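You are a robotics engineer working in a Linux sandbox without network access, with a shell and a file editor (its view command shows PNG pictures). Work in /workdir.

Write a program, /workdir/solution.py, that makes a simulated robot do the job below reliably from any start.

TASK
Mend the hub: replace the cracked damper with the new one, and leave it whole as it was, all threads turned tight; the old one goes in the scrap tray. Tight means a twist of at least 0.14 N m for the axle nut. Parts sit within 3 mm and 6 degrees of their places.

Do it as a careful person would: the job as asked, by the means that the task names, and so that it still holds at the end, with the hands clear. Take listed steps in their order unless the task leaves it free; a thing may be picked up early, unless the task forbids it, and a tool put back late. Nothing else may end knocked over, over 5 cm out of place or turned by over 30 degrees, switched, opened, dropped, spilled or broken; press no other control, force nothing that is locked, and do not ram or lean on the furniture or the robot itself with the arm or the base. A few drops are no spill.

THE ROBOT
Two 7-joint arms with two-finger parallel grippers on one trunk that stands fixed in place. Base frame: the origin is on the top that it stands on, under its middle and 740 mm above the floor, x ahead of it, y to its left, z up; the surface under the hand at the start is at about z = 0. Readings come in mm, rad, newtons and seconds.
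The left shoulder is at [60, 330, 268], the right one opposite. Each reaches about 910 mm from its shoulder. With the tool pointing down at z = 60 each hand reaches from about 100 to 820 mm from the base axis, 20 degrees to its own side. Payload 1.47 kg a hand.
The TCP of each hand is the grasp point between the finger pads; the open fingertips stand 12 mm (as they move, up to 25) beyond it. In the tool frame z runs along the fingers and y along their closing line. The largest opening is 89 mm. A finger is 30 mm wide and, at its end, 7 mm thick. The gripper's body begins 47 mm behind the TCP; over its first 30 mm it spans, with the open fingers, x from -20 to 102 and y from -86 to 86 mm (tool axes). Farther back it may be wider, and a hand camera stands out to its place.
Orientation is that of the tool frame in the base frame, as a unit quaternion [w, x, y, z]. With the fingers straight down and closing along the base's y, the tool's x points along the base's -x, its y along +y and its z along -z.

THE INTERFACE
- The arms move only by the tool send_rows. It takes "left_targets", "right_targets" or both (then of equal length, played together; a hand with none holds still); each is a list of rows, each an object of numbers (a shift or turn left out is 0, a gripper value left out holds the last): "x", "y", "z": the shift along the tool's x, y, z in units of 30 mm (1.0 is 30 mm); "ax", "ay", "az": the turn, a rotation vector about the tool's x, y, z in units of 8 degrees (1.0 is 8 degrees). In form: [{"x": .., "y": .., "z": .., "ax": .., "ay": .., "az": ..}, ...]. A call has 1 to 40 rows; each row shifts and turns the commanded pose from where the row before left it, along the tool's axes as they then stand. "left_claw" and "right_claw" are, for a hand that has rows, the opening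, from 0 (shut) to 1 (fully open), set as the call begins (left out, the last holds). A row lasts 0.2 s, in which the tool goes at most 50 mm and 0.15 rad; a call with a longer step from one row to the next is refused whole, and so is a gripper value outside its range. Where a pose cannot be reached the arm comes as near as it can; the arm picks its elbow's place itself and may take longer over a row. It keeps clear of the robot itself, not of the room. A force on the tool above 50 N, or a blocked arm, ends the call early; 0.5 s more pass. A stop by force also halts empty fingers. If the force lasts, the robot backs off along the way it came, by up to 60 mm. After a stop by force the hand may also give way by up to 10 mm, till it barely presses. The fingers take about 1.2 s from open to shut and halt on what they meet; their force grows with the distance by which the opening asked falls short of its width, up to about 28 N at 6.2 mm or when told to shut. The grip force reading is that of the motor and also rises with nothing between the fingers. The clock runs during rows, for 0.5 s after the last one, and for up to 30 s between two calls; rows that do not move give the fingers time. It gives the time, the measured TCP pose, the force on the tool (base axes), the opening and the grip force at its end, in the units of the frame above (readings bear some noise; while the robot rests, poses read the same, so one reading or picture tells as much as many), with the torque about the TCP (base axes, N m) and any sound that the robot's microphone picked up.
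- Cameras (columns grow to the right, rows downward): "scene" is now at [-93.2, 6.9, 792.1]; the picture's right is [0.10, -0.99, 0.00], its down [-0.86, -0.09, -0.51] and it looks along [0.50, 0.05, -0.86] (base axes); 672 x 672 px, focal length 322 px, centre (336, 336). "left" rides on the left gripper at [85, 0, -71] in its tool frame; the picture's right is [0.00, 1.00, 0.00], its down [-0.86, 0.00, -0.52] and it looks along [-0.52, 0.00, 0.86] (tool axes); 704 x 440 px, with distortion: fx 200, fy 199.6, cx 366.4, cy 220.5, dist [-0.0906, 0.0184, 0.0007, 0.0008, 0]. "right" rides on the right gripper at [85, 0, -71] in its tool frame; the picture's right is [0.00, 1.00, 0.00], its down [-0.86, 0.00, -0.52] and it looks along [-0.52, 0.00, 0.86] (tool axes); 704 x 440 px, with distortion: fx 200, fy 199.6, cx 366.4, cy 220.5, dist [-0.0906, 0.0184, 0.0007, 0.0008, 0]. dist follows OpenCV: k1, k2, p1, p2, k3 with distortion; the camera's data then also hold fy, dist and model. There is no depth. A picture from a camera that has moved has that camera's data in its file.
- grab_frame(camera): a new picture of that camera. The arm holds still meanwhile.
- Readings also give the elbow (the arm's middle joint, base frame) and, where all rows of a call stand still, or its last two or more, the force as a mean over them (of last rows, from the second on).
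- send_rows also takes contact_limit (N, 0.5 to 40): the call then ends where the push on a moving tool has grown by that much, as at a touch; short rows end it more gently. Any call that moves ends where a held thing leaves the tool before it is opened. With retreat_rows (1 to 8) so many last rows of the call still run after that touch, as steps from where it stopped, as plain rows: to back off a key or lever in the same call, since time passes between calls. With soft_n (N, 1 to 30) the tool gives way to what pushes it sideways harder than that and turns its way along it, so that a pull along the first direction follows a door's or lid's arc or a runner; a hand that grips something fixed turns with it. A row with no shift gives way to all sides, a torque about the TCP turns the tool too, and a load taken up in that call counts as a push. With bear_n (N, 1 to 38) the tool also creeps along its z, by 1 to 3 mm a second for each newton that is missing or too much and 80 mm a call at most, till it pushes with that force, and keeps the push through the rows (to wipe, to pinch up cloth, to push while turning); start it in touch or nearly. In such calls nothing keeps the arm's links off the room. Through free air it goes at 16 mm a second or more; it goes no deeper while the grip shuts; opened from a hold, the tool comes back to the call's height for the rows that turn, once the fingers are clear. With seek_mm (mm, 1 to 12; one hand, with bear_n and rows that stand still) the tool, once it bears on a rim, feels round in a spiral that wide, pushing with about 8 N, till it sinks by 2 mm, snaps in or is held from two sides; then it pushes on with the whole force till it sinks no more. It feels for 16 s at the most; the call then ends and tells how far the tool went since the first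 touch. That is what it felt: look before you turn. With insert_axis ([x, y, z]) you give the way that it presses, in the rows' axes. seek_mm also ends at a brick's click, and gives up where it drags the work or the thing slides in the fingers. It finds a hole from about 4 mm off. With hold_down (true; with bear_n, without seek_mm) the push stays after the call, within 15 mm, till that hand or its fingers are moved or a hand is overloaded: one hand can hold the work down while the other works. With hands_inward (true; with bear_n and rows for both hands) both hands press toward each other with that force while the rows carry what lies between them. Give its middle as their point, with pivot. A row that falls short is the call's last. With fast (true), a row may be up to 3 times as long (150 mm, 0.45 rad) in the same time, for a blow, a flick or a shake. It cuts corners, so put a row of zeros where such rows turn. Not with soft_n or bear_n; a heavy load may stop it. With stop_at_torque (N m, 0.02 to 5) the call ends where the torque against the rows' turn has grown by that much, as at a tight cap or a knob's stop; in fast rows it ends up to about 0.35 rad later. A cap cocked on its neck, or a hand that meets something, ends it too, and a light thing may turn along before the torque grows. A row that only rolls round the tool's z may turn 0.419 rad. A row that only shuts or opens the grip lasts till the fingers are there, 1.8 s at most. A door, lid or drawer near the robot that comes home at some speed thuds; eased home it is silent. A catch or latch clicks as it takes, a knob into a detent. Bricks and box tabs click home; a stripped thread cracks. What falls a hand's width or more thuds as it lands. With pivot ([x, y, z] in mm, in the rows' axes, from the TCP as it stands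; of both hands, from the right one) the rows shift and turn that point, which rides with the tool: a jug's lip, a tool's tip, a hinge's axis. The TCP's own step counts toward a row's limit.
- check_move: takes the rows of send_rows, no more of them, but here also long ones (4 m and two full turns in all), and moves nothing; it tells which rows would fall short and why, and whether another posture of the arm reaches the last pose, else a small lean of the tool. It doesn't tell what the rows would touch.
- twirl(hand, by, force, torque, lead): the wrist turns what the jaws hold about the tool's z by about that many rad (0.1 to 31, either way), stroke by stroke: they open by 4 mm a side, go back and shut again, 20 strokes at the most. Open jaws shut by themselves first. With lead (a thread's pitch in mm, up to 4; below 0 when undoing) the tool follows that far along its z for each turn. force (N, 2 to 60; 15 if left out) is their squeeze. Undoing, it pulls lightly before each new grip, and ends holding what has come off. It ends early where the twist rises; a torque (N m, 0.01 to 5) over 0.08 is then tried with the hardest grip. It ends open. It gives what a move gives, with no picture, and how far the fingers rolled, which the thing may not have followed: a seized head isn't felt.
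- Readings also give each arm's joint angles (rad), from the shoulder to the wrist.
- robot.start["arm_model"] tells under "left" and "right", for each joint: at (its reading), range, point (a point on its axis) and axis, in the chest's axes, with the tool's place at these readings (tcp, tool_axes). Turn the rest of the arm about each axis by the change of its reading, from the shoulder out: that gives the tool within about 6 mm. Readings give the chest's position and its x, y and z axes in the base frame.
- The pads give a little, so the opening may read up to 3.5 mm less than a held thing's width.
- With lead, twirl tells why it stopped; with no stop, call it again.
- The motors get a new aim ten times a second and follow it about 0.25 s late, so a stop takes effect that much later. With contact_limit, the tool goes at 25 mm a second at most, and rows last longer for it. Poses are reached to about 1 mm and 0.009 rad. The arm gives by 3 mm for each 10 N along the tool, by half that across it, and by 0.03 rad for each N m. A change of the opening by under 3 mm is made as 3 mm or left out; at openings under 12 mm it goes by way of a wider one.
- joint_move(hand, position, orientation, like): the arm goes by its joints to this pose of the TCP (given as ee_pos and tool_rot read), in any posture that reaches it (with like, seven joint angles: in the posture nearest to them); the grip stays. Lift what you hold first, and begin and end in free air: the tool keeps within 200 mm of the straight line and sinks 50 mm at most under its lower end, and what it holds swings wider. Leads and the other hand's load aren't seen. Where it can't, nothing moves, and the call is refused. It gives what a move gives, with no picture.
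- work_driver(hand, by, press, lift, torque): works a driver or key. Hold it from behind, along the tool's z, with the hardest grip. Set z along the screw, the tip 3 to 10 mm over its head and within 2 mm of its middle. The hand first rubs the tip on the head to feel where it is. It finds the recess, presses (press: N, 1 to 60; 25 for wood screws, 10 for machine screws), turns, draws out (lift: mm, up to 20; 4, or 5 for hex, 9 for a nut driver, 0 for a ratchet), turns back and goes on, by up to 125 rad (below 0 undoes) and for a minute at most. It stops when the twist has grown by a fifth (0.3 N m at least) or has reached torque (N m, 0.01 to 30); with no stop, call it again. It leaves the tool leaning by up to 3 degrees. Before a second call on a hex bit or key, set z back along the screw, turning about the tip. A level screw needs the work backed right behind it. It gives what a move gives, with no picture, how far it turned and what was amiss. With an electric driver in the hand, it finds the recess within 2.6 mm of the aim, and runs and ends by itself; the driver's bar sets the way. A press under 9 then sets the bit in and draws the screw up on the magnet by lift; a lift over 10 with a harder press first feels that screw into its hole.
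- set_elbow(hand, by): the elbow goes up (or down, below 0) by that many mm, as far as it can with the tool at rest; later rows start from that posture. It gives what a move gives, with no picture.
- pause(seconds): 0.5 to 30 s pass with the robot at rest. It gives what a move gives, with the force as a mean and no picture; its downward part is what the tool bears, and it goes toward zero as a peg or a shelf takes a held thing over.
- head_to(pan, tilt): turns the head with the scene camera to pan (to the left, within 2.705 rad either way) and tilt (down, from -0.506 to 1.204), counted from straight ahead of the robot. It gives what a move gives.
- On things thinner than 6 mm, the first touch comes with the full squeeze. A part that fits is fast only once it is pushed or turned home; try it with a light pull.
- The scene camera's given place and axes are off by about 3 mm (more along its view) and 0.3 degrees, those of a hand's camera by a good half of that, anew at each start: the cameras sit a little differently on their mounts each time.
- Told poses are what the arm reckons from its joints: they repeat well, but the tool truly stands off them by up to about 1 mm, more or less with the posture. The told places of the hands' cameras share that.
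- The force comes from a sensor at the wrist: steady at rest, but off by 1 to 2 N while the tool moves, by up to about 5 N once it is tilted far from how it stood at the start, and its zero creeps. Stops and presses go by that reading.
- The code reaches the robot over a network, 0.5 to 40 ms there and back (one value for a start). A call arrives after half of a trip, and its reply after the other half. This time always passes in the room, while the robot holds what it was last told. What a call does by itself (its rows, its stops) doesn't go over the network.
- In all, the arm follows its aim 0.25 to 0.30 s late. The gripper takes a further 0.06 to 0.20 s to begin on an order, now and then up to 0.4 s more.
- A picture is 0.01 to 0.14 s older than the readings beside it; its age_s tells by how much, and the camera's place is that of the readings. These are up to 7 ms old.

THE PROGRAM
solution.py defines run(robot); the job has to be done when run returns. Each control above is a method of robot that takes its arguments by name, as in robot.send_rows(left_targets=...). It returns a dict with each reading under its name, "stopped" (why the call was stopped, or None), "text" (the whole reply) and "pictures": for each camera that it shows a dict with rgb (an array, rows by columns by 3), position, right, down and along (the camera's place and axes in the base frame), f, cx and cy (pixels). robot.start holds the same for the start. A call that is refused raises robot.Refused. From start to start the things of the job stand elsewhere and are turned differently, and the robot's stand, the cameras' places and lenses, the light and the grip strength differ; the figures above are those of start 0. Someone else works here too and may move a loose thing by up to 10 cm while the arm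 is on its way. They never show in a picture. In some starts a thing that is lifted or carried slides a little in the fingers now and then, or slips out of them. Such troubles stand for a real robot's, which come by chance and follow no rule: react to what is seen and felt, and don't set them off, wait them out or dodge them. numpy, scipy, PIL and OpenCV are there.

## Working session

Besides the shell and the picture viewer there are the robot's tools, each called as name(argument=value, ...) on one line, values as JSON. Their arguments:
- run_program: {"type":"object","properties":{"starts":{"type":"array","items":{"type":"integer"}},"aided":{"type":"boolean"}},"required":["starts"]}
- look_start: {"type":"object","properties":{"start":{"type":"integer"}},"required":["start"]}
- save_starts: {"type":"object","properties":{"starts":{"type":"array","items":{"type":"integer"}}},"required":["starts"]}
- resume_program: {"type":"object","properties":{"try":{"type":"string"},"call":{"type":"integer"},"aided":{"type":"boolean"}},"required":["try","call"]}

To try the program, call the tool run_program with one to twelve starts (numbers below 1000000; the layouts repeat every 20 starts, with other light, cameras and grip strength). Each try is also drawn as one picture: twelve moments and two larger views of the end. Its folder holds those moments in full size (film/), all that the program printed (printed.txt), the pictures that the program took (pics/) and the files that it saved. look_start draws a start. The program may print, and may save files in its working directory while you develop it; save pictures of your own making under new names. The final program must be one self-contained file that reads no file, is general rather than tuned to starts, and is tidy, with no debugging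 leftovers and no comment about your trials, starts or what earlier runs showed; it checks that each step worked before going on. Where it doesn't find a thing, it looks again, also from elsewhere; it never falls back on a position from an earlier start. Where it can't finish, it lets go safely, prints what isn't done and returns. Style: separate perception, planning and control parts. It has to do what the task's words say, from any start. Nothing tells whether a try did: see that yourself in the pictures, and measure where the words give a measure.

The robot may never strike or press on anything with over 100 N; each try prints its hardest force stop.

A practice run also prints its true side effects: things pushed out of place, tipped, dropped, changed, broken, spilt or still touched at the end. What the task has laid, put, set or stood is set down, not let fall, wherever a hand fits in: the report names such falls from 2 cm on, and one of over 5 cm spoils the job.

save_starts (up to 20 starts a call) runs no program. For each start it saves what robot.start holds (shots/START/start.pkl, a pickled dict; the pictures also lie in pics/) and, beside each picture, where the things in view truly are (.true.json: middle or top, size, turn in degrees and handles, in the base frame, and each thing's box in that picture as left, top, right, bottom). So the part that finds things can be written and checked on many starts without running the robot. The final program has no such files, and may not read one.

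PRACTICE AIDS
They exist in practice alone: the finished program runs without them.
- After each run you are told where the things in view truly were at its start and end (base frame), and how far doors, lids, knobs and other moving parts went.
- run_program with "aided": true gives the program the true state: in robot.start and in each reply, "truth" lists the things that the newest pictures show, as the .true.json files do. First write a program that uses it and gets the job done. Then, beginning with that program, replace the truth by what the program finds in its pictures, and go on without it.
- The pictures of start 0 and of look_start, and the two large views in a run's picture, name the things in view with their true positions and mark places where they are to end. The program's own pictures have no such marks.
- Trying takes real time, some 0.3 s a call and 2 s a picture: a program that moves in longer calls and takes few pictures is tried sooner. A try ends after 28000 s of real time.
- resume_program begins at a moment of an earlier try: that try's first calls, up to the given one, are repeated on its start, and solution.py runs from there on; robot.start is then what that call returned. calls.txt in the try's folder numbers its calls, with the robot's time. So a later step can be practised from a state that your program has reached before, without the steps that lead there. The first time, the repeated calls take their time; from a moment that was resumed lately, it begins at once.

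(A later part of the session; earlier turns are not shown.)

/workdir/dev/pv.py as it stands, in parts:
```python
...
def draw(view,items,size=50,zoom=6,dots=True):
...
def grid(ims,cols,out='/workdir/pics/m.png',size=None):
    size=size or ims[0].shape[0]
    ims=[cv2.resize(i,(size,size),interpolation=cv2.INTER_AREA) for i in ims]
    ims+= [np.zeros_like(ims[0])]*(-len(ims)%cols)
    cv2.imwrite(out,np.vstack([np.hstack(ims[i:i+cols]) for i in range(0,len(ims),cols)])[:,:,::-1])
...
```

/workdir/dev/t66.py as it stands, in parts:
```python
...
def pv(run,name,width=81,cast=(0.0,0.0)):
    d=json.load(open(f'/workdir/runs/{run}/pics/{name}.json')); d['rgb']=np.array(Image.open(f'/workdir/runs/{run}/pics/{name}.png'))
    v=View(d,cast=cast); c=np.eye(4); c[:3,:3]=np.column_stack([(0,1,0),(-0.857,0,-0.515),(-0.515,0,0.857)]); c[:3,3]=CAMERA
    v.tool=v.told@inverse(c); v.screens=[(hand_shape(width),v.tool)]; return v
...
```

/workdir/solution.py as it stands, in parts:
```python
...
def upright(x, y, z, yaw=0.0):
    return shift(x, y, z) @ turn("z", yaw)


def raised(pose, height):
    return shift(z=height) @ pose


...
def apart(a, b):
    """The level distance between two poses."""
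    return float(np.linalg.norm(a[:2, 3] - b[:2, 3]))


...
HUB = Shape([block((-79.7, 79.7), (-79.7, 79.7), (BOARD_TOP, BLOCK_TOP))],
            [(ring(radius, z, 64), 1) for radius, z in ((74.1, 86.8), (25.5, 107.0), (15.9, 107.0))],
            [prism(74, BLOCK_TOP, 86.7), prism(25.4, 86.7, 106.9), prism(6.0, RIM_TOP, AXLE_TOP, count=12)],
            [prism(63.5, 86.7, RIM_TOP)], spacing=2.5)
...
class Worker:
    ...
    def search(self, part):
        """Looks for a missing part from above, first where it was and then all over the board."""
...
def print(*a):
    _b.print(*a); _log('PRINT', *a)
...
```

```bash
cd /workdir; for s in 117 97 110 116; do echo == $s; grep -E "FORCED|locate|plan |PRINT" runs/057_start$s/log.txt | sed -n 1,24p | cut -c1-200; done
```

```text
== 117
[77] plan (283.8,-154.5,167.5 h-0.1 t0.0) ('right', '(283.8,-154.5,195.1 h59.9 t0.0)', 19.0, 1.04)
[97] FORCED MISS axle nut
[118] locate axle nut lead [ 284. -155.  174.] (283.7,-154.4,167.4 h30.7 t0.0) mid [ 283.7 -154.4  173.9] up [ 0. -0.  1.] tilt 0 m 0.44 TRUE 284,-155,167/174 h-90 t0 5s
[118] plan (283.9,-154.6,167.4 h30.7 t0.0) ('right', '(283.9,-154.6,195.1 h30.7 t0.0)', 19.0, 1.05)
[329] plan (283.9,-154.6,165.0 h-0.1 t0.0) ('right', '(283.9,-154.6,185.8 h29.9 t0.0)', 28.0, 1.24)
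[334] FORCED MISS washer
[351] locate washer lead [ 284. -155.  166.] (283.8,-154.7,165.1 h-0.7 t0.0) mid [ 283.8 -154.7  166.3] up [0. 0. 1.] tilt 0 m 0.67 TRUE 284,-155,165/166 h-90 t0 1s
[351] plan (284.0,-154.8,165.1 h-0.7 t0.0) ('right', '(284.0,-154.8,185.9 h29.3 t0.0)', 28.0, 1.24)
[356] FORCED MISS washer
[370] locate washer lead [ 284. -155.  166.] (283.9,-154.6,165.3 h-0.6 t0.0) mid [ 283.9 -154.6  166.5] up [-0. -0.  1.] tilt 0 m 0.73 TRUE 284,-155,165/166 h-90 t0 1s
[370] plan (283.7,-155.0,165.3 h-0.6 t0.0) ('right', '(283.7,-155.0,186.1 h-0.6 t0.0)', 28.0, np.float64(1.24))
[396] plan (283.8,-154.9,147.0 h-0.1 t0.0) ('right', '(283.8,-154.9,176.1 h59.9 t0.0)', 22.0, np.float64(0.78))
[400] FORCED MISS collar
[415] locate collar lead [ 284. -155.  156.] (283.6,-154.9,145.9 h-1.3 t0.0) mid [ 283.6 -154.9  154.9] up [-0. -0.  1.] tilt 0 m 0.60 TRUE 284,-156,147/156 h-90 t0 2s
[415] plan (283.9,-154.7,145.9 h-1.3 t0.0) ('right', '(283.9,-154.7,174.9 h58.7 t0.0)', 22.0, np.float64(0.81))
[438] plan (283.7,-154.9,92.0 h-0.1 t0.0) ('right', '(283.7,-154.9,155.3 h-0.1 t0.0)', 47.5, np.float64(0.23))
[442] FORCED MISS sprocket carrier
[468] locate sprocket carrier lead [ 283. -155.  120.] (283.7,-154.7,92.1 h-0.0 t0.0) mid [ 283.7 -154.7  119.6] up [ 0. -0.  1.] tilt 0 m 0.69 TRUE 284,-155,92/119 h-90 t0 8s
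[468] plan (283.5,-155.0,92.1 h-0.0 t0.0) ('right', '(283.5,-155.0,155.5 h-0.0 t0.0)', 47.5, np.float64(0.23))
[504] plan (255.7,-183.2,88.0 h-135.0 t0.0) ('right', '(245.8,-193.1,122.3 h45.0 t0.0)', 70.0, 1.99)
[506] FORCED MISS cracked damper
[547] locate cracked damper lead [ 256. -183.  100.] (254.8,-183.3,88.7 h-134.2 t0.0) mid [ 254.8 -183.3  100.7] up [-0. -0.  1.] tilt 0 m 0.52 TRUE 256,-184,88/100 h-135 t0 9s
[547] plan (254.8,-183.3,88.7 h-134.2 t0.0) ('right', '(245.0,-193.4,122.9 h45.8 t0.0)', 70.0, 1.82)
[562] FORCED MISS cracked damper
== 97
[79] plan (284.6,-154.9,167.5 h0.2 t0.0) ('right', '(284.6,-154.9,195.1 h60.2 t0.0)', 19.0, 1.04)
[98] FORCED MISS axle nut
[119] locate axle nut lead [ 285. -155.  174.] None  TRUE 284,-155,167/174 h-90 t0 4s
[119] plan (284.7,-155.0,167.5 h-29.7 t0.0) ('right', '(284.7,-155.0,195.1 h30.3 t0.0)', 19.0, 1.05)
[332] plan (284.7,-155.0,165.0 h0.2 t0.0) ('right', '(284.7,-155.0,185.8 h30.2 t0.0)', 28.0, 1.24)
[337] FORCED MISS washer
[355] locate washer lead [ 285. -155.  166.] (284.8,-155.0,165.5 h0.5 t0.0) mid [ 284.8 -155.   166.7] up [-0. -0.  1.] tilt 0 m 0.61 TRUE 284,-155,165/166 h-90 t0 1s
[355] plan (285.0,-155.1,165.5 h0.5 t0.0) ('right', '(285.0,-155.1,186.3 h30.5 t0.0)', 28.0, 1.24)
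[361] FORCED MISS washer
[376] locate washer lead [ 285. -155.  166.] (284.8,-155.1,164.8 h0.6 t0.0) mid [ 284.8 -155.1  166.1] up [0. 0. 1.] tilt 0 m 0.66 TRUE 284,-155,165/166 h-90 t0 1s
[376] plan (284.9,-155.1,164.8 h0.6 t0.0) ('right', '(284.9,-155.1,185.6 h0.6 t0.0)', 28.0, np.float64(1.24))
[402] plan (284.7,-155.1,147.0 h0.2 t0.0) ('right', '(284.7,-155.1,176.1 h60.2 t0.0)', 22.0, np.float64(0.79))
[406] FORCED MISS collar
[421] locate collar lead [ 285. -155.  156.] (284.2,-154.6,145.0 h-0.4 t0.0) mid [ 284.2 -154.6  154. ] up [-0.  0.  1.] tilt 0 m 0.51 TRUE 284,-155,147/156 h-90 t0 1s
[421] plan (285.0,-155.3,145.0 h-0.4 t0.0) ('right', '(285.0,-155.3,174.1 h59.6 t0.0)', 22.0, np.float64(0.87))
[444] plan (285.1,-155.5,92.0 h0.2 t0.0) ('right', '(285.1,-155.5,155.3 h0.2 t0.0)', 47.5, np.float64(0.22))
[448] FORCED MISS sprocket carrier
[473] locate sprocket carrier lead [ 285. -155.  120.] (284.6,-155.0,92.3 h0.1 t0.0) mid [ 284.6 -155.   119.8] up [ 0. -0.  1.] tilt 0 m 0.63 TRUE 284,-155,92/119 h-90 t0 8s
[473] plan (284.5,-155.1,92.3 h0.1 t0.0) ('right', '(284.5,-155.1,155.6 h0.1 t0.0)', 47.5, np.float64(0.23))
[510] plan (256.7,-183.8,88.0 h-134.8 t0.0) ('right', '(246.9,-193.7,122.3 h45.2 t0.0)', 70.0, 2.0)
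[513] FORCED MISS cracked damper
[554] locate cracked damper lead [ 256. -184.  100.] (255.7,-183.9,88.4 h-134.5 t0.0) mid [ 255.7 -183.9  100.4] up [-0. -0.  1.] tilt 0 m 0.46 TRUE 256,-184,88/100 h-135 t0 9s
[554] plan (255.7,-183.9,88.4 h-134.5 t0.0) ('right', '(245.9,-193.8,122.6 h45.5 t0.0)', 70.0, 1.91)
[569] FORCED MISS cracked damper
== 110
[76] plan (234.4,-54.9,167.5 h-0.1 t0.0) ('left', '(234.4,-54.9,195.1 h-120.1 t0.0)', 19.0, 1.02)
[93] FORCED MISS axle nut
[121] locate axle nut lead [234. -55. 174.] (234.4,-54.9,167.7 h30.4 t0.0) mid [234.4 -54.9 174.2] up [0. 0. 1.] tilt 0 m 0.51 TRUE 234,-55,167/174 h-90 t0 5s
[121] plan (234.4,-54.9,167.7 h30.4 t0.0) ('left', '(234.4,-54.9,195.4 h-89.6 t0.0)', 19.0, 1.01)
[335] plan (234.3,-54.9,165.0 h-0.1 t0.0) ('right', '(234.3,-54.9,185.8 h29.9 t0.0)', 28.0, 1.44)
[344] FORCED MISS washer
[359] locate washer lead [235. -55. 166.] (234.6,-54.9,165.2 h0.7 t0.0) mid [234.6 -54.9 166.4] up [-0.  0.  1.] tilt 0 m 0.72 TRUE 234,-55,165/166 h-90 t0 1s
[359] plan (234.6,-54.9,165.2 h0.7 t0.0) ('right', '(234.6,-54.9,185.9 h30.7 t0.0)', 28.0, 1.44)
[366] FORCED MISS washer
[381] locate washer lead [234. -55. 166.] (234.4,-54.9,165.0 h-0.6 t0.0) mid [234.4 -54.9 166.2] up [ 0. -0.  1.] tilt 0 m 0.73 TRUE 234,-55,165/166 h-90 t0 1s
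[381] plan (234.3,-54.9,165.0 h-0.6 t0.0) ('right', '(234.3,-54.9,185.7 h59.4 t0.0)', 28.0, np.float64(1.44))
[404] plan (234.4,-55.0,147.0 h-0.1 t0.0) ('right', '(234.4,-55.0,176.1 h59.9 t0.0)', 22.0, np.float64(0.76))
[408] FORCED MISS collar
[423] locate collar lead [235. -55. 156.] (233.9,-53.7,147.3 h0.9 t4.9) mid [234.2 -54.4 156.3] up [-0.04  0.08  1.  ] tilt 5 m 0.60 TRUE 234,-55,147/156 h-90 t0 1s
[423] plan (234.6,-55.1,147.3 h0.9 t4.9) ('left', '(235.8,-57.2,176.3 h-59.1 t4.9)', 22.0, 0.87)
[457] plan (234.4,-55.0,92.0 h-0.1 t0.0) ('right', '(234.4,-55.0,155.3 h-0.1 t0.0)', 47.5, np.float64(0.31))
[464] FORCED MISS sprocket carrier
[489] locate sprocket carrier lead [234. -55. 120.] (234.5,-54.8,92.0 h0.1 t0.0) mid [234.5 -54.8 119.5] up [0. 0. 1.] tilt 0 m 0.73 TRUE 234,-55,92/119 h-90 t0 8s
[489] plan (234.4,-54.6,92.0 h0.1 t0.0) ('right', '(234.4,-54.6,155.3 h0.1 t0.0)', 47.5, np.float64(0.3))
[524] plan (206.2,-83.2,88.0 h-134.9 t0.0) ('left', '(196.3,-93.1,122.3 h45.1 t0.0)', 70.0, 2.0)
[532] FORCED MISS cracked damper
[575] locate cracked damper lead [206. -83. 100.] (205.4,-83.7,87.8 h-134.6 t0.0) mid [205.4 -83.7  99.8] up [-0.  0.  1.] tilt 0 m 0.55 TRUE 206,-83,88/100 h-135 t0 9s
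[575] plan (205.4,-83.7,87.8 h-134.6 t0.0) ('left', '(195.5,-93.7,122.1 h45.4 t0.0)', 70.0, 1.84)
[591] FORCED MISS cracked damper
== 116
[78] plan (283.6,-204.1,167.5 h0.0 t0.0) ('right', '(283.6,-204.1,195.1 h60.0 t0.0)', 19.0, 1.04)
[98] FORCED MISS axle nut
[122] locate axle nut lead [ 284. -204.  174.] (283.5,-204.1,166.9 h29.8 t0.0) mid [ 283.5 -204.1  173.4] up [ 0. -0.  1.] tilt 0 m 0.49 TRUE 284,-205,167/174 h-90 t0 5s
[122] plan (283.7,-204.3,166.9 h29.8 t0.0) ('right', '(283.7,-204.3,194.5 h29.8 t0.0)', 19.0, 1.09)
[335] plan (283.5,-204.0,165.0 h0.0 t0.0) ('right', '(283.5,-204.0,185.8 h30.0 t0.0)', 28.0, 1.24)
[340] FORCED MISS washer
[355] locate washer lead [ 284. -204.  166.] (283.6,-204.2,165.0 h-0.9 t0.0) mid [ 283.6 -204.2  166.2] up [0. 0. 1.] tilt 0 m 0.71 TRUE 284,-205,165/166 h-90 t0 1s
[355] plan (283.7,-204.3,165.0 h-0.9 t0.0) ('right', '(283.7,-204.3,185.7 h29.1 t0.0)', 28.0, 1.23)
[362] FORCED MISS washer
[378] locate washer lead [ 284. -204.  166.] (283.7,-204.4,164.7 h-0.6 t0.0) mid [ 283.7 -204.4  166. ] up [0. 0. 1.] tilt 0 m 0.70 TRUE 284,-205,165/166 h-90 t0 1s
[378] plan (283.7,-204.4,164.7 h-0.6 t0.0) ('right', '(283.7,-204.4,185.5 h-0.6 t0.0)', 28.0, np.float64(1.24))
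[401] plan (283.6,-204.4,147.0 h0.0 t0.0) ('right', '(283.6,-204.4,176.1 h60.0 t0.0)', 22.0, np.float64(0.77))
[405] FORCED MISS collar
[424] locate collar lead [ 284. -204.  156.] (283.6,-204.4,146.5 h-0.9 t0.0) mid [ 283.6 -204.4  155.5] up [-0.  0.  1.] tilt 0 m 0.62 TRUE 284,-205,147/156 h-90 t0 1s
[424] plan (283.8,-204.3,146.5 h-0.9 t0.0) ('right', '(283.8,-204.3,175.6 h59.1 t0.0)', 22.0, np.float64(0.78))
[447] plan (283.8,-204.3,92.0 h0.0 t0.0) ('right', '(283.8,-204.3,155.3 h0.0 t0.0)', 47.5, np.float64(0.23))
[451] FORCED MISS sprocket carrier
[475] locate sprocket carrier lead [ 284. -204.  120.] (283.6,-204.4,92.1 h0.1 t0.0) mid [ 283.6 -204.4  119.6] up [-0.  0.  1.] tilt 0 m 0.69 TRUE 284,-205,92/119 h-90 t0 8s
[475] plan (283.8,-204.3,92.1 h0.1 t0.0) ('right', '(283.8,-204.3,155.4 h0.1 t0.0)', 47.5, np.float64(0.23))
[510] plan (256.0,-232.8,88.0 h-134.8 t0.0) ('right', '(246.1,-242.8,122.3 h45.2 t0.0)', 70.0, 2.03)
[512] FORCED MISS cracked damper
[557] locate cracked damper lead [ 256. -233.  100.] (255.0,-232.9,88.7 h-135.3 t0.0) mid [ 255.  -232.9  100.7] up [-0. -0.  1.] tilt 0 m 0.55 TRUE 256,-234,88/100 h-135 t0 8s
[557] plan (255.0,-232.9,88.7 h-135.3 t0.0) ('right', '(245.0,-242.8,123.0 h44.7 t0.0)', 70.0, 1.92)
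[574] FORCED MISS cracked damper
```

```bash
cd /workdir; sh dev/build.sh; rm -rf /tmp/src_058; cp -r src /tmp/src_058; cp solution.py /tmp/solution_058.py; sed -n 60,179p src/10_geometry.py; python - <<'EOF'
import ast,re,collections
s=open('/workdir/solution.py').read(); t=ast.parse(s)
names=set()
for n in ast.walk(t):
    if isinstance(n,(ast.FunctionDef,ast.ClassDef)): names.add(n.name)
for n in t.body:
    if isinstance(n,ast.Assign):
        for x in ast.walk(n.targets[0]):
            if isinstance(x,ast.Name): names.add(x.id)
    if isinstance(n,(ast.Import,ast.ImportFrom)):
        for a in n.names: names.add(a.asname or a.name)
print('unused',[n for n in names if len(re.findall(r'\b'+n+r'\b',s))<2])
print('longest line',max(map(len,s.split('\n'))))
print([l for l in s.split('\n') if re.search(r'open\(|pickle|truth|debug|trial run|start \d|print\(',l)])
EOF
```

```text
1832 solution.py
    """The step that small_move turns into the way from start to goal."""
    way = inverse(start) @ goal
    return np.r_[way[:3, 3], np.degrees(Rotation.from_matrix(way[:3, :3]).as_rotvec())]


def apply(pose, points):
    return np.asarray(points, float) @ pose[:3, :3].T + pose[:3, 3]


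def inverse(pose):
    return np.linalg.inv(pose)


def heading(pose):
    """The turn about the vertical of a pose whose z points more or less up or down."""
    up = math.copysign(1.0, pose[2, 2])
    return math.degrees(math.atan2(pose[1, 0] - up * pose[0, 1], pose[0, 0] + up * pose[1, 1]))


def tilt(pose):
    return math.degrees(math.acos(np.clip(pose[2, 2], -1.0, 1.0)))


def wrap(angle, period=360.0):
    return (angle + period / 2) % period - period / 2


def apart(a, b):
    """The level distance between two poses."""
    return float(np.linalg.norm(a[:2, 3] - b[:2, 3]))


def alike(a, b, within):
    """Whether two poses differ by less than so many mm and degrees."""
    return np.abs(step_between(a, b)).max() < within


def ring(radius, z, count=32, centre=(0.0, 0.0), phase=0.0):
    angles = np.radians(phase) + np.arange(count) * 2 * np.pi / count
    return np.c_[centre[0] + radius * np.cos(angles), centre[1] + radius * np.sin(angles), np.full(count, z)]


def prism(radius, low, high, **options):
    return np.vstack([ring(radius, low, **options), ring(radius, high, **options)])


def block(xs, ys, zs):
    return np.stack(np.meshgrid(xs, ys, zs, indexing="ij"), axis=-1).reshape(-1, 3).astype(float)


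class Shape:
    """A rigid thing as convex solids, with closed outlines marked on its level faces.

    Edges are kept as sample points with their direction and the normals of the two faces
    that meet there. Plain solids hide edges but show none of their own. Hollow ones are
    plain, and other things may lie in them.
    """

    def __init__(self, solids=(), marks=(), plain=(), hollow=(), spacing=1.5):
        self.hulls = [ConvexHull(points) for points in [*solids, *plain, *hollow]]
        self.planes = [np.unique(hull.equations.round(5), axis=0) for hull in self.hulls]
        self.filled = self.planes[:len(solids) + len(plain)]
        self.corners = np.vstack([hull.points for hull in self.hulls])
        self.centres = np.array([hull.points.mean(axis=0) for hull in self.hulls])
        self.radii = np.array([np.linalg.norm(hull.points - hull.points.mean(axis=0), axis=1).max() for hull in self.hulls])
        edges = []
        for hull in self.hulls[:len(solids)]:
            normals = hull.equations[:, :3]
            for face, neighbours in enumerate(hull.neighbors):
                for k, other in enumerate(neighbours):
                    if other > face and normals[face] @ normals[other] < 0.9999:
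                        a, b = hull.points[np.delete(hull.simplices[face], k)]
                        edges.append((a, b, normals[face], normals[other], normals[face] @ normals[other] < 0.8))
        for outline, facing in marks:
            normal = np.array([0.0, 0.0, facing])
            edges += [(a, b, normal, normal, True) for a, b in zip(outline, np.roll(outline, -1, axis=0))]
        samples = []
        for a, b, first, second, sharp in edges:
            length = np.linalg.norm(b - a)
            count = max(1, round(length / spacing))
            samples += [[*(a + (b - a) * (i + 0.5) / count), *((b - a) / length), *first, *second, sharp]
                        for i in range(count)]
        samples = np.array(samples, float).reshape(-1, 13)
        points, _, first, second = np.split(samples[:, :12], 4, axis=1)
        flush = self.holds(points + 0.2 * (first - second)) | self.holds(points + 0.2 * (second - first))
        samples = samples[~flush | self.holds(points + 0.2 * (first + second)) | (first == second).all(axis=1)]
        self.points, self.tangents, self.first, self.second = np.split(samples[:, :12], 4, axis=1)
        self.sharp = samples[:, 12] > 0

    def drawn_in(self, points):
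        """Points of the surface, moved a little way into the body."""
        return 0.8 * points + 0.2 * self.corners.mean(axis=0)

    def holds(self, points, depth=0.0):
        return np.any([(points @ planes[:, :3].T + planes[:, 3]).max(axis=1) < -depth for planes in self.filled], axis=0)

    def hides(self, eye, points, margin):
        """Which points lie behind this shape, grown by margin, as seen from eye (all in its frame)."""
        hidden, sight, centres = np.zeros(len(points), bool), points - eye, self.centres - eye
        along, square = centres @ sight.T, (sight * sight).sum(axis=1)
        share = np.clip(along / square, 0, 1)
        near = (centres * centres).sum(axis=1)[:, None] - share * (2 * along - share * square) < (self.radii[:, None] + 2) ** 2
        for index in np.flatnonzero(near.any(axis=1)):
            planes, rays = self.planes[index], near[index] & ~hidden
            slope = planes[:, :3] @ sight[rays].T + 1e-9
            crossing = (margin - planes[:, :3] @ eye - planes[:, 3])[:, None] / slope
            hidden[rays] = np.where(slope < 0, crossing, 0.0).max(axis=0) < np.where(slope > 0, crossing, 1.0).min(axis=0)
        return hidden

    def edges(self, pose, eye, screens=()):
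        """The points and directions (own frame) of the edges seen from eye past (shape, pose) screens."""
        local_eye = apply(inverse(pose), eye)
        sight = local_eye - self.points
        first, second = (sight * self.first).sum(1) > 0, (sight * self.second).sum(1) > 0
        keep = np.flatnonzero((first != second) | (first & self.sharp))
        keep = keep[~self.hides(local_eye, self.points[keep], -0.25)]
        for shape, place in screens:
            into = inverse(place)
            keep = keep[~shape.hides(apply(into, eye), apply(into @ pose, self.points[keep]), 0.8)]
        return self.points[keep], self.tangents[keep]
unused ['run']
longest line 139
['                print(f"Mishap: {mishap}.")', '        print(f"Stopped: {trouble}. Not done: {\'; \'.join(name for name, _ in steps)}.")']
```

run_program(starts=[118,119,120,121,122,123,124,125,137,157,133,134])

```text
start 118: the program ran to its end; ended at 673 s after 209 calls; force stops 0; side effects: none; picture: runs/058_start118/film.png
truly, at the start (base frame, mm): damper middle [315.0, 28.0, 24.0], turned -56.0 degrees; sprocket carrier middle [284.0, -155.0, 119.0], turned -90.0 degrees; axle collar middle [284.0, -155.0, 156.0], turned -90.0 degrees; axle washer middle [284.0, -155.0, 166.0], turned -90.0 degrees; axle nut middle [284.0, -155.0, 174.0], turned -90.0 degrees; scrap tray top [372.0, 175.0, 16.0], turned -90.0 degrees; scrap tray middle [372.0, 175.0, 26.0], turned -90.0 degrees; wheel hub middle [284.0, -155.0, 98.0], turned -90.0 degrees; hub board middle [352.0, -155.0, 10.0], turned -90.0 degrees; blue work t-shirt middle [318.0, 393.0, 43.0], its own corners (two of the hem, then the upper outer ends) [[434.0, 359.0, 2.0], [364.0, 501.0, 2.0],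 [314.0, 471.0, 9.0], [343.0, 351.0, 1.0]], the middle of its top edge [251.0, 497.0, 5.0], 12% lying open
truly, at the end (base frame, mm): damper middle [312.0, -127.0, 100.0], turned 45.0 degrees; damper middle [255.0, -127.0, 100.0], turned 135.0 degrees; sprocket carrier middle [284.0, -155.0, 119.0], turned -89.0 degrees; axle collar middle [284.0, -155.0, 156.0], turned -82.0 degrees; axle washer middle [285.0, -154.0, 166.0], turned -90.0 degrees; axle nut middle [284.0, -155.0, 174.0], turned 38.0 degrees; cracked damper middle [374.0, 175.0, 28.0], turned -89.0 degrees; scrap tray top [372.0, 175.0, 16.0], turned -90.0 degrees; blue work t-shirt middle [318.0, 393.0, 43.0], its own corners (two of the hem, then the upper outer ends) [[434.0, 359.0, 2.0], [364.0, 501.0, 2.0], [314.0, 471.0, 9.0], [343.0, 351.0, 1.0]], the middle of its top edge [251.0, 497.0, 5.0], 12% lying open; red bullet plug middle [152.0, 616.0, 6.0], turned -180.0 degrees; hub leaflet middle [636.0, -461.0, 133.0], turned -91.0 degrees; wheel hub middle [284.0, -155.0, 98.0], turned -90.0 degrees; scrap tray middle [372.0, 175.0, 26.0], turned -90.0 degrees; hub board middle [352.0, -155.0, 10.0], turned -90.0 degrees

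start 119: the program ran to its end; ended at 733 s after 230 calls; force stops 0; side effects: none; picture: runs/058_start119/film.png
truly, at the start (base frame, mm): damper middle [371.0, 31.0, 24.0], turned 135.0 degrees; sprocket carrier middle [284.0, -105.0, 119.0], turned -90.0 degrees; axle collar middle [284.0, -105.0, 156.0], turned -90.0 degrees; axle washer middle [284.0, -105.0, 166.0], turned -90.0 degrees; axle nut middle [284.0, -105.0, 174.0], turned -90.0 degrees; scrap tray top [372.0, 225.0, 16.0], turned -90.0 degrees; wheel hub middle [284.0, -105.0, 98.0], turned -90.0 degrees; scrap tray middle [372.0, 225.0, 26.0], turned -90.0 degrees; hub board middle [352.0, -105.0, 10.0], turned -90.0 degrees
truly, at the end (base frame, mm): damper middle [313.0, -133.0, 100.0], turned -45.0 degrees; damper middle [312.0, -77.0, 100.0], turned 45.0 degrees; damper middle [256.0, -77.0, 100.0], turned 135.0 degrees; sprocket carrier middle [284.0, -106.0, 119.0], turned -90.0 degrees; axle collar middle [285.0, -105.0, 156.0], turned -127.0 degrees; axle washer middle [284.0, -105.0, 166.0], turned -90.0 degrees; axle nut middle [284.0, -105.0, 174.0], turned 36.0 degrees; cracked damper middle [372.0, 224.0, 28.0], turned -90.0 degrees; scrap tray top [372.0, 225.0, 16.0], turned -90.0 degrees; blue work t-shirt middle [318.0, 443.0, 43.0], its own corners (two of the hem, then the upper outer ends) [[434.0, 409.0, 2.0], [364.0, 551.0, 2.0], [314.0, 521.0, 9.0], [343.0, 401.0, 1.0]], the middle of its top edge [251.0, 547.0, 5.0], 12% lying open; scrap tray middle [372.0, 225.0, 26.0], turned -90.0 degrees; yellow bullet plug middle [224.0, 666.0, 6.0], turned -180.0 degrees; hub leaflet middle [627.0, -457.0, 133.0], turned -93.0 degrees; green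 bullet plug middle [260.0, 696.0, 6.0], turned -180.0 degrees
Mishap: the collar slipped out of the fingers.

start 120: the program ran to its end; ended at 725 s after 214 calls; force stops 0; side effects: none; picture: runs/058_start120/film.png
truly, at the start (base frame, mm): damper middle [343.0, 78.0, 24.0], turned -132.0 degrees; sprocket carrier middle [284.0, -105.0, 119.0], turned -90.0 degrees; axle collar middle [284.0, -105.0, 156.0], turned -90.0 degrees; axle washer middle [284.0, -105.0, 166.0], turned -90.0 degrees; axle nut middle [284.0, -105.0, 174.0], turned -90.0 degrees; scrap tray top [372.0, 225.0, 16.0], turned -90.0 degrees; wheel hub middle [284.0, -105.0, 98.0], turned -90.0 degrees; scrap tray middle [372.0, 225.0, 26.0], turned -90.0 degrees; hub board middle [352.0, -105.0, 10.0], turned -90.0 degrees
truly, at the end (base frame, mm): damper middle [313.0, -133.0, 100.0], turned -45.0 degrees; damper middle [312.0, -77.0, 100.0], turned 45.0 degrees; damper middle [256.0, -77.0, 100.0], turned 135.0 degrees; sprocket carrier middle [285.0, -106.0, 119.0], turned -89.0 degrees; axle collar middle [284.0, -105.0, 156.0], turned -114.0 degrees; axle washer middle [285.0, -105.0, 166.0], turned -89.0 degrees; axle nut middle [284.0, -105.0, 174.0], turned 37.0 degrees; cracked damper middle [372.0, 225.0, 28.0], turned -90.0 degrees; scrap tray top [372.0, 225.0, 16.0], turned -90.0 degrees; blue work t-shirt middle [318.0, 443.0, 43.0], its own corners (two of the hem, then the upper outer ends) [[435.0, 409.0, 2.0], [365.0, 550.0, 2.0], [314.0, 521.0, 9.0], [343.0, 401.0, 1.0]], the middle of its top edge [251.0, 547.0, 5.0], 12% lying open; yellow bullet plug middle [224.0, 666.0, 6.0], turned 180.0 degrees; scrap tray middle [372.0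, 225.0, 26.0], turned -90.0 degrees; hub leaflet middle [642.0, -337.0, 133.0], turned -91.0 degrees

start 121: the program ran to its end; ended at 702 s after 212 calls; force stops 0; side effects: none; picture: runs/058_start121/film.png
truly, at the start (base frame, mm): damper middle [152.0, -55.0, 24.0], turned -8.0 degrees; damper middle [206.0, -177.0, 100.0], turned 135.0 degrees; sprocket carrier middle [234.0, -205.0, 119.0], turned -90.0 degrees; axle collar middle [234.0, -205.0, 156.0], turned -90.0 degrees; axle washer middle [234.0, -205.0, 166.0], turned -90.0 degrees; axle nut middle [234.0, -205.0, 174.0], turned -90.0 degrees; cracked damper middle [206.0, -233.0, 100.0], turned -135.0 degrees; scrap tray top [322.0, 125.0, 16.0], turned -90.0 degrees; wheel hub middle [234.0, -205.0, 98.0], turned -90.0 degrees; scrap tray middle [322.0, 125.0, 26.0], turned -90.0 degrees; hub board middle [302.0, -205.0, 10.0], turned -90.0 degrees
truly, at the end (base frame, mm): damper middle [262.0, -177.0, 100.0], turned 45.0 degrees; damper middle [205.0, -177.0, 100.0], turned 136.0 degrees; sprocket carrier middle [234.0, -206.0, 119.0], turned -89.0 degrees; axle collar middle [234.0, -205.0, 156.0], turned -37.0 degrees; axle washer middle [235.0, -206.0, 166.0], turned -119.0 degrees; axle nut middle [234.0, -205.0, 174.0], turned 38.0 degrees; cracked damper middle [324.0, 126.0, 28.0], turned -89.0 degrees; scrap tray top [322.0, 125.0, 16.0], turned -90.0 degrees; blue work t-shirt middle [268.0, 343.0, 43.0], its own corners (two of the hem, then the upper outer ends) [[385.0, 309.0, 2.0], [314.0, 451.0, 2.0], [264.0, 421.0, 9.0], [293.0, 301.0, 1.0]], the middle of its top edge [201.0, 447.0, 5.0], 12% lying open; hub leaflet middle [585.0,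 -516.0, 133.0], turned -89.0 degrees; wheel hub middle [234.0, -205.0, 98.0], turned -90.0 degrees; red bullet plug middle [102.0, 566.0, 6.0], turned -180.0 degrees; hub board middle [302.0, -205.0, 10.0], turned -90.0 degrees

start 122: the program ran to its end; ended at 691 s after 210 calls; force stops 0; side effects: none; picture: runs/058_start122/film.png
truly, at the start (base frame, mm): damper middle [241.0, -15.0, 24.0], turned -30.0 degrees; damper middle [312.0, -177.0, 100.0], turned 45.0 degrees; damper middle [256.0, -177.0, 100.0], turned 135.0 degrees; sprocket carrier middle [284.0, -205.0, 119.0], turned -90.0 degrees; axle collar middle [284.0, -205.0, 156.0], turned -90.0 degrees; axle washer middle [284.0, -205.0, 166.0], turned -90.0 degrees; axle nut middle [284.0, -205.0, 174.0], turned -90.0 degrees; scrap tray top [372.0, 125.0, 16.0], turned -90.0 degrees; scrap tray middle [372.0, 125.0, 26.0], turned -90.0 degrees; wheel hub middle [284.0, -205.0, 98.0], turned -90.0 degrees; hub leaflet middle [631.0, -403.0, 133.0], turned -93.0 degrees; hub board middle [352.0, -205.0, 10.0], turned -90.0 degrees
truly, at the end (base frame, mm): damper middle [312.0, -177.0, 100.0], turned 45.0 degrees; damper middle [255.0, -177.0, 100.0], turned 135.0 degrees; sprocket carrier middle [284.0, -206.0, 119.0], turned -90.0 degrees; axle collar middle [284.0, -205.0, 156.0], turned -54.0 degrees; axle washer middle [283.0, -206.0, 166.0], turned -90.0 degrees; axle nut middle [284.0, -205.0, 174.0], turned 6.0 degrees; cracked damper middle [373.0, 125.0, 28.0], turned -90.0 degrees; scrap tray top [372.0, 125.0, 16.0], turned -90.0 degrees; blue work t-shirt middle [318.0, 343.0, 43.0], its own corners (two of the hem, then the upper outer ends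) [[435.0, 309.0, 2.0], [365.0, 450.0, 2.0], [314.0, 421.0, 9.0], [343.0, 301.0, 1.0]], the middle of its top edge [251.0, 447.0, 5.0], 12% lying open; red bullet plug middle [152.0, 566.0, 6.0], turned 180.0 degrees; wheel hub middle [284.0, -205.0, 98.0], turned -90.0 degrees; hub leaflet middle [631.0, -403.0, 133.0], turned -93.0 degrees; hub board middle [352.0, -205.0, 10.0], turned -90.0 degrees

start 123: the program ran to its end; ended at 712 s after 211 calls; force stops 0; side effects: none; picture: runs/058_start123/film.png
truly, at the start (base frame, mm): damper middle [267.0, -70.0, 24.0], turned -116.0 degrees; damper middle [262.0, -177.0, 100.0], turned 45.0 degrees; damper middle [206.0, -177.0, 100.0], turned 135.0 degrees; sprocket carrier middle [234.0, -205.0, 119.0], turned -90.0 degrees; axle collar middle [234.0, -205.0, 156.0], turned -90.0 degrees; axle washer middle [234.0, -205.0, 166.0], turned -90.0 degrees; axle nut middle [234.0, -205.0, 174.0], turned -90.0 degrees; cracked damper middle [206.0, -233.0, 100.0], turned -135.0 degrees; scrap tray top [322.0, 125.0, 16.0], turned -90.0 degrees; scrap tray middle [322.0, 125.0, 26.0], turned -90.0 degrees; hub leaflet middle [580.0, -457.0, 133.0], turned -88.0 degrees; wheel hub middle [234.0, -205.0, 98.0], turned -90.0 degrees; hub board middle [302.0, -205.0, 10.0], turned -90.0 degrees
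truly, at the end (base frame, mm): damper middle [206.0, -234.0, 100.0], turned -135.0 degrees; damper middle [262.0, -177.0, 100.0], turned 45.0 degrees; damper middle [205.0, -177.0, 100.0], turned 135.0 degrees; sprocket carrier middle [233.0, -206.0, 119.0], turned -89.0 degrees; axle collar middle [234.0, -205.0, 156.0], turned -114.0 degrees; axle washer middle [233.0, -205.0, 166.0], turned -120.0 degrees; axle nut middle [234.0, -205.0, 174.0], turned 38.0 degrees; cracked damper middle [324.0, 125.0, 28.0], turned -90.0 degrees; scrap tray top [322.0, 125.0, 16.0], turned -90.0 degrees; blue work t-shirt middle [268.0, 343.0, 43.0], its own corners (two of the hem, then the upper outer ends) [[385.0, 309.0, 2.0], [314.0, 451.0, 2.0], [264.0, 421.0, 9.0], [293.0, 301.0, 1.0]], the middle of its top edge [201.0, 447.0, 5.0], 12% lying open; hub leaflet middle [580.0, -457.0, 133.0], turned -88.0 degrees; wheel hub middle [234.0, -205.0, 98.0], turned -90.0 degrees; red bullet plug middle [102.0, 566.0, 6.0], turned -180.0 degrees; hub board middle [302.0, -205.0, 10.0], turned -90.0 degrees

start 124: the program ran to its end; ended at 717 s after 213 calls; force stops 0; side effects: none; picture: runs/058_start124/film.png
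truly, at the start (base frame, mm): damper middle [169.0, -70.0, 24.0], turned 136.0 degrees; sprocket carrier middle [234.0, -205.0, 119.0], turned -90.0 degrees; axle collar middle [234.0, -205.0, 156.0], turned -90.0 degrees; axle washer middle [234.0, -205.0, 166.0], turned -90.0 degrees; axle nut middle [234.0, -205.0, 174.0], turned -90.0 degrees; scrap tray top [322.0, 125.0, 16.0], turned -90.0 degrees; hub leaflet middle [577.0, -513.0, 133.0], turned -91.0 degrees; wheel hub middle [234.0, -205.0, 98.0], turned -90.0 degrees; scrap tray middle [322.0, 125.0, 26.0], turned -90.0 degrees; hub board middle [302.0, -205.0, 10.0], turned -90.0 degrees
truly, at the end (base frame, mm): damper middle [262.0, -177.0, 100.0], turned 45.0 degrees; damper middle [205.0, -177.0, 100.0], turned 136.0 degrees; sprocket carrier middle [235.0, -206.0, 119.0], turned -89.0 degrees; axle collar middle [235.0, -206.0, 156.0], turned -81.0 degrees; axle washer middle [234.0, -205.0, 166.0], turned -120.0 degrees; axle nut middle [234.0, -205.0, 174.0], turned 28.0 degrees; cracked damper middle [325.0, 124.0, 28.0], turned -90.0 degrees; scrap tray top [322.0, 125.0, 16.0], turned -90.0 degrees; blue work t-shirt middle [268.0, 343.0, 43.0], its own corners (two of the hem, then the upper outer ends) [[385.0, 309.0, 2.0], [315.0, 450.0, 2.0], [264.0, 421.0, 9.0], [293.0, 301.0, 1.0]], the middle of its top edge [201.0, 447.0, 5.0], 12% lying open; hub leaflet middle [577.0, -513.0, 133.0], turned -91.0 degrees; wheel hub middle [234.0, -205.0, 98.0], turned -90.0 degrees; red bullet plug middle [102.0, 566.0, 6.0], turned 180.0 degrees; hub board middle [302.0, -205.0, 10.0], turned -90.0 degrees

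start 125: the program ran to its end; ended at 701 s after 212 calls; force stops 0; side effects: none; picture: runs/058_start125/film.png
truly, at the start (base frame, mm): damper middle [267.0, -24.0, 24.0], turned -61.0 degrees; damper middle [256.0, -127.0, 100.0], turned 135.0 degrees; sprocket carrier middle [284.0, -155.0, 119.0], turned -90.0 degrees; axle collar middle [284.0, -155.0, 156.0], turned -90.0 degrees; axle washer middle [284.0, -155.0, 166.0], turned -90.0 degrees; axle nut middle [284.0, -155.0, 174.0], turned -90.0 degrees; scrap tray top [372.0, 175.0, 16.0], turned -90.0 degrees; wheel hub middle [284.0, -155.0, 98.0], turned -90.0 degrees; hub board middle [352.0, -155.0, 10.0], turned -90.0 degrees; scrap tray middle [372.0, 175.0, 26.0], turned -90.0 degrees; hub leaflet middle [631.0, -504.0, 133.0], turned -90.0 degrees
truly, at the end (base frame, mm): damper middle [312.0, -127.0, 100.0], turned 45.0 degrees; damper middle [256.0, -127.0, 100.0], turned 135.0 degrees; sprocket carrier middle [285.0, -156.0, 119.0], turned -89.0 degrees; axle collar middle [284.0, -155.0, 156.0], turned -81.0 degrees; axle washer middle [284.0, -156.0, 166.0], turned -90.0 degrees; axle nut middle [284.0, -155.0, 174.0], turned 38.0 degrees; cracked damper middle [374.0, 175.0, 28.0], turned -87.0 degrees; scrap tray top [372.0, 175.0, 16.0], turned -90.0 degrees; blue work t-shirt middle [318.0, 393.0, 43.0], its own corners (two of the hem, then the upper outer ends) [[434.0, 359.0, 2.0], [364.0, 501.0, 2.0], [314.0, 471.0, 9.0], [343.0, 351.0, 1.0]], the middle of its top edge [251.0, 497.0, 5.0], 12% lying open; red bullet plug middle [152.0, 616.0, 6.0], turned -180.0 degrees; hub leaflet middle [631.0, -504.0, 133.0], turned -90.0 degrees; wheel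 hub middle [284.0, -155.0, 98.0], turned -90.0 degrees; scrap tray middle [372.0, 175.0, 26.0], turned -90.0 degrees; hub board middle [352.0, -155.0, 10.0], turned -90.0 degrees

start 137: the program ran to its end; ended at 713 s after 215 calls; force stops 0; side effects: none; picture: runs/058_start137/film.png
truly, at the start (base frame, mm): damper middle [306.0, 41.0, 24.0], turned -3.0 degrees; sprocket carrier middle [284.0, -155.0, 119.0], turned -90.0 degrees; axle collar middle [284.0, -155.0, 156.0], turned -90.0 degrees; axle washer middle [284.0, -155.0, 166.0], turned -90.0 degrees; axle nut middle [284.0, -155.0, 174.0], turned -90.0 degrees; scrap tray top [372.0, 175.0, 16.0], turned -90.0 degrees; wheel hub middle [284.0, -155.0, 98.0], turned -90.0 degrees; scrap tray middle [372.0, 175.0, 26.0], turned -90.0 degrees; hub board middle [352.0, -155.0, 10.0], turned -90.0 degrees; hub leaflet middle [621.0, -483.0, 133.0], turned -88.0 degrees
truly, at the end (base frame, mm): damper middle [313.0, -127.0, 100.0], turned 45.0 degrees; damper middle [256.0, -127.0, 100.0], turned 136.0 degrees; sprocket carrier middle [285.0, -156.0, 119.0], turned -89.0 degrees; axle collar middle [285.0, -155.0, 156.0], turned -60.0 degrees; axle washer middle [285.0, -156.0, 166.0], turned -119.0 degrees; axle nut middle [284.0, -155.0, 174.0], turned 12.0 degrees; cracked damper middle [375.0, 177.0, 28.0], turned -91.0 degrees; scrap tray top [372.0, 175.0, 16.0], turned -90.0 degrees; blue work t-shirt middle [318.0, 393.0, 43.0], its own corners (two of the hem, then the upper outer ends) [[434.0, 359.0, 2.0], [364.0, 501.0, 2.0], [314.0, 471.0, 9.0], [343.0, 351.0, 1.0]], the middle of its top edge [251.0, 497.0, 5.0], 12% lying open; hub leaflet middle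 [621.0, -483.0, 133.0], turned -88.0 degrees; red bullet plug middle [152.0, 616.0, 6.0], turned -180.0 degrees; wheel hub middle [284.0, -155.0, 98.0], turned -90.0 degrees; scrap tray middle [372.0, 175.0, 26.0], turned -90.0 degrees; hub board middle [352.0, -155.0, 10.0], turned -90.0 degrees

start 157: the program ran to its end; ended at 693 s after 213 calls; force stops 0; side effects: none; picture: runs/058_start157/film.png
truly, at the start (base frame, mm): damper middle [306.0, 41.0, 24.0], turned -3.0 degrees; damper middle [256.0, -127.0, 100.0], turned 135.0 degrees; sprocket carrier middle [284.0, -155.0, 119.0], turned -90.0 degrees; axle collar middle [284.0, -155.0, 156.0], turned -90.0 degrees; axle washer middle [284.0, -155.0, 166.0], turned -90.0 degrees; axle nut middle [284.0, -155.0, 174.0], turned -90.0 degrees; scrap tray top [372.0, 175.0, 16.0], turned -90.0 degrees; wheel hub middle [284.0, -155.0, 98.0], turned -90.0 degrees; hub board middle [352.0, -155.0, 10.0], turned -90.0 degrees; scrap tray middle [372.0, 175.0, 26.0], turned -90.0 degrees; hub leaflet middle [621.0, -483.0, 133.0], turned -88.0 degrees
truly, at the end (base frame, mm): damper middle [312.0, -127.0, 100.0], turned 45.0 degrees; damper middle [255.0, -127.0, 100.0], turned 135.0 degrees; sprocket carrier middle [283.0, -156.0, 119.0], turned -89.0 degrees; axle collar middle [285.0, -155.0, 156.0], turned -36.0 degrees; axle washer middle [283.0, -155.0, 166.0], turned -89.0 degrees; axle nut middle [284.0, -155.0, 174.0], turned 36.0 degrees; cracked damper middle [377.0, 177.0, 28.0], turned -90.0 degrees; scrap tray top [372.0, 175.0, 16.0], turned -90.0 degrees; blue work t-shirt middle [318.0, 393.0, 43.0], its own corners (two of the hem, then the upper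 outer ends) [[434.0, 359.0, 2.0], [364.0, 501.0, 2.0], [314.0, 471.0, 9.0], [343.0, 351.0, 1.0]], the middle of its top edge [251.0, 497.0, 5.0], 12% lying open; hub leaflet middle [621.0, -483.0, 133.0], turned -88.0 degrees; red bullet plug middle [152.0, 616.0, 6.0], turned -180.0 degrees; wheel hub middle [284.0, -155.0, 98.0], turned -90.0 degrees; scrap tray middle [372.0, 175.0, 26.0], turned -90.0 degrees; hub board middle [352.0, -155.0, 10.0], turned -90.0 degrees

start 133: the program ran to its end; ended at 714 s after 212 calls; force stops 0; side effects: none; picture: runs/058_start133/film.png
truly, at the start (base frame, mm): damper middle [292.0, 67.0, 24.0], turned 124.0 degrees; sprocket carrier middle [284.0, -155.0, 119.0], turned -90.0 degrees; axle collar middle [284.0, -155.0, 156.0], turned -90.0 degrees; axle washer middle [284.0, -155.0, 166.0], turned -90.0 degrees; axle nut middle [284.0, -155.0, 174.0], turned -90.0 degrees; scrap tray top [372.0, 175.0, 16.0], turned -90.0 degrees; wheel hub middle [284.0, -155.0, 98.0], turned -90.0 degrees; scrap tray middle [372.0, 175.0, 26.0], turned -90.0 degrees; hub board middle [352.0, -155.0, 10.0], turned -90.0 degrees; hub leaflet middle [617.0, -404.0, 133.0], turned -90.0 degrees
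truly, at the end (base frame, mm): damper middle [312.0, -127.0, 100.0], turned 45.0 degrees; damper middle [256.0, -127.0, 100.0], turned 136.0 degrees; sprocket carrier middle [284.0, -156.0, 119.0], turned -89.0 degrees; axle collar middle [285.0, -155.0, 156.0], turned -93.0 degrees; axle washer middle [284.0, -156.0, 166.0], turned -89.0 degrees; axle nut middle [284.0, -155.0, 174.0], turned 31.0 degrees; cracked damper middle [372.0, 176.0, 28.0], turned -88.0 degrees; scrap tray top [372.0, 175.0, 16.0], turned -90.0 degrees; blue work t-shirt middle [318.0, 393.0, 43.0], its own corners (two of the hem, then the upper outer ends) [[434.0, 359.0, 2.0], [364.0, 501.0, 2.0], [314.0, 471.0, 9.0], [343.0, 351.0, 1.0]], the middle of its top edge [251.0, 497.0, 5.0], 12% lying open; hub leaflet middle [617.0, -404.0, 133.0], turned -90.0 degrees; red bullet plug middle [152.0, 616.0, 6.0], turned -180.0 degrees; wheel hub middle [284.0, -155.0, 98.0], turned -90.0 degrees; scrap tray middle [372.0, 175.0, 26.0], turned -90.0 degrees; hub board middle [352.0, -155.0, 10.0], turned -90.0 degrees

start 134: the program ran to its end; ended at 877 s after 279 calls; force stops 0; side effects: none; picture: runs/058_start134/film.png
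truly, at the start (base frame, mm): damper middle [366.0, 28.0, 24.0], turned -7.0 degrees; sprocket carrier middle [284.0, -155.0, 119.0], turned -90.0 degrees; axle collar middle [284.0, -155.0, 156.0], turned -90.0 degrees; axle washer middle [284.0, -155.0, 166.0], turned -90.0 degrees; axle nut middle [284.0, -155.0, 174.0], turned -90.0 degrees; scrap tray top [372.0, 175.0, 16.0], turned -90.0 degrees; scrap tray middle [372.0, 175.0, 26.0], turned -90.0 degrees; wheel hub middle [284.0, -155.0, 98.0], turned -90.0 degrees; hub board middle [352.0, -155.0, 10.0], turned -90.0 degrees; hub leaflet middle [643.0, -476.0, 133.0], turned -90.0 degrees; blue work t-shirt middle [318.0, 393.0, 43.0], its own corners (two of the hem, then the upper outer ends) [[434.0, 359.0, 2.0], [364.0, 501.0, 2.0], [314.0, 471.0, 9.0], [343.0, 351.0, 1.0]], the middle of its top edge [251.0, 497.0, 5.0], 12% lying open
truly, at the end (base frame, mm): damper middle [312.0, -127.0, 100.0], turned 45.0 degrees; damper middle [255.0, -127.0, 100.0], turned 135.0 degrees; sprocket carrier middle [284.0, -156.0, 119.0], turned -89.0 degrees; axle collar middle [284.0, -155.0, 156.0], turned -102.0 degrees; axle washer middle [284.0, -154.0, 166.0], turned -120.0 degrees; axle nut middle [284.0, -155.0, 174.0], turned -52.0 degrees; cracked damper middle [376.0, 175.0, 28.0], turned -90.0 degrees; scrap tray top [372.0, 175.0, 16.0], turned -90.0 degrees; blue work t-shirt middle [318.0, 393.0, 43.0], its own corners (two of the hem, then the upper outer ends) [[434.0, 359.0, 2.0], [364.0, 501.0, 2.0], [314.0, 471.0, 9.0], [343.0, 351.0, 1.0]], the middle of its top edge [251.0, 497.0, 5.0], 12% lying open; red bullet plug middle [152.0, 616.0, 6.0], turned -180.0 degrees; hub leaflet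 middle [643.0, -476.0, 133.0], turned -90.0 degrees; wheel hub middle [284.0, -155.0, 98.0], turned -90.0 degrees; scrap tray middle [372.0, 175.0, 26.0], turned -90.0 degrees; hub board middle [352.0, -155.0, 10.0], turned -90.0 degrees
Mishap: the axle nut slipped out of the fingers.
```

View /workdir/runs/058_start134/film.png

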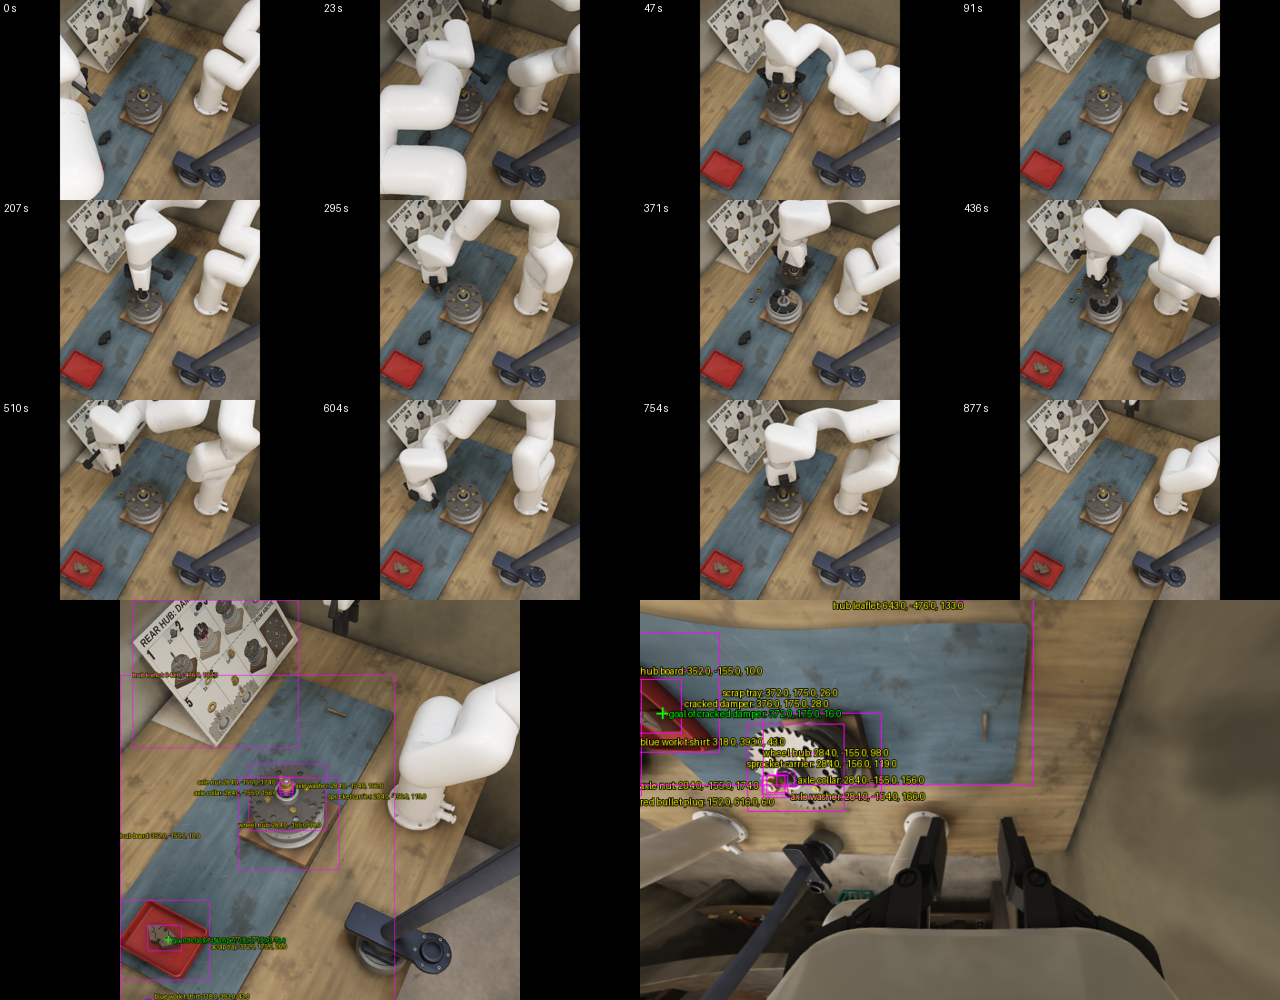

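```bash
cd /workdir; cmp solution.py runs/058_start134/solution.py && echo same; cat runs/058_start*/printed.txt; cat > dev/t74.py <<'EOF'
exec(open('/workdir/dev/t71.py').read().split("if __n"+"ame__=='__main__':\n    run=")[0])
# the look after the new damper was let go in its pocket: the last picture in which the open hub is seen from close by
ims=[]
for s,hx,hy in ((118,284,-155),(119,284,-105),(120,284,-105),(121,234,-205),(122,284,-205),(123,234,-205),(124,234,-205),(125,284,-155),(137,284,-155),(157,284,-155),(133,284,-155),(134,284,-155)):
    run=f'058_start{s}'; hub=upright(hx,hy,0); last=None
    for f in sorted(glob.glob(f'runs/{run}/pics/*.png'))[3:]:
        v=pv(run,f.split('/')[-1][:-4])
        if 30<apart(v.tool,hub)<75 and v.tool[2,3]<175: last=v
    ims.append(draw(last,[(HUB,raised(hub,45))],size=130,zoom=2,dots=False))
grid(ims,4,size=300)
EOF
python dev/t74.py
```

```text
same
Mishap: the collar slipped out of the fingers.
Mishap: the axle nut slipped out of the fingers.
```

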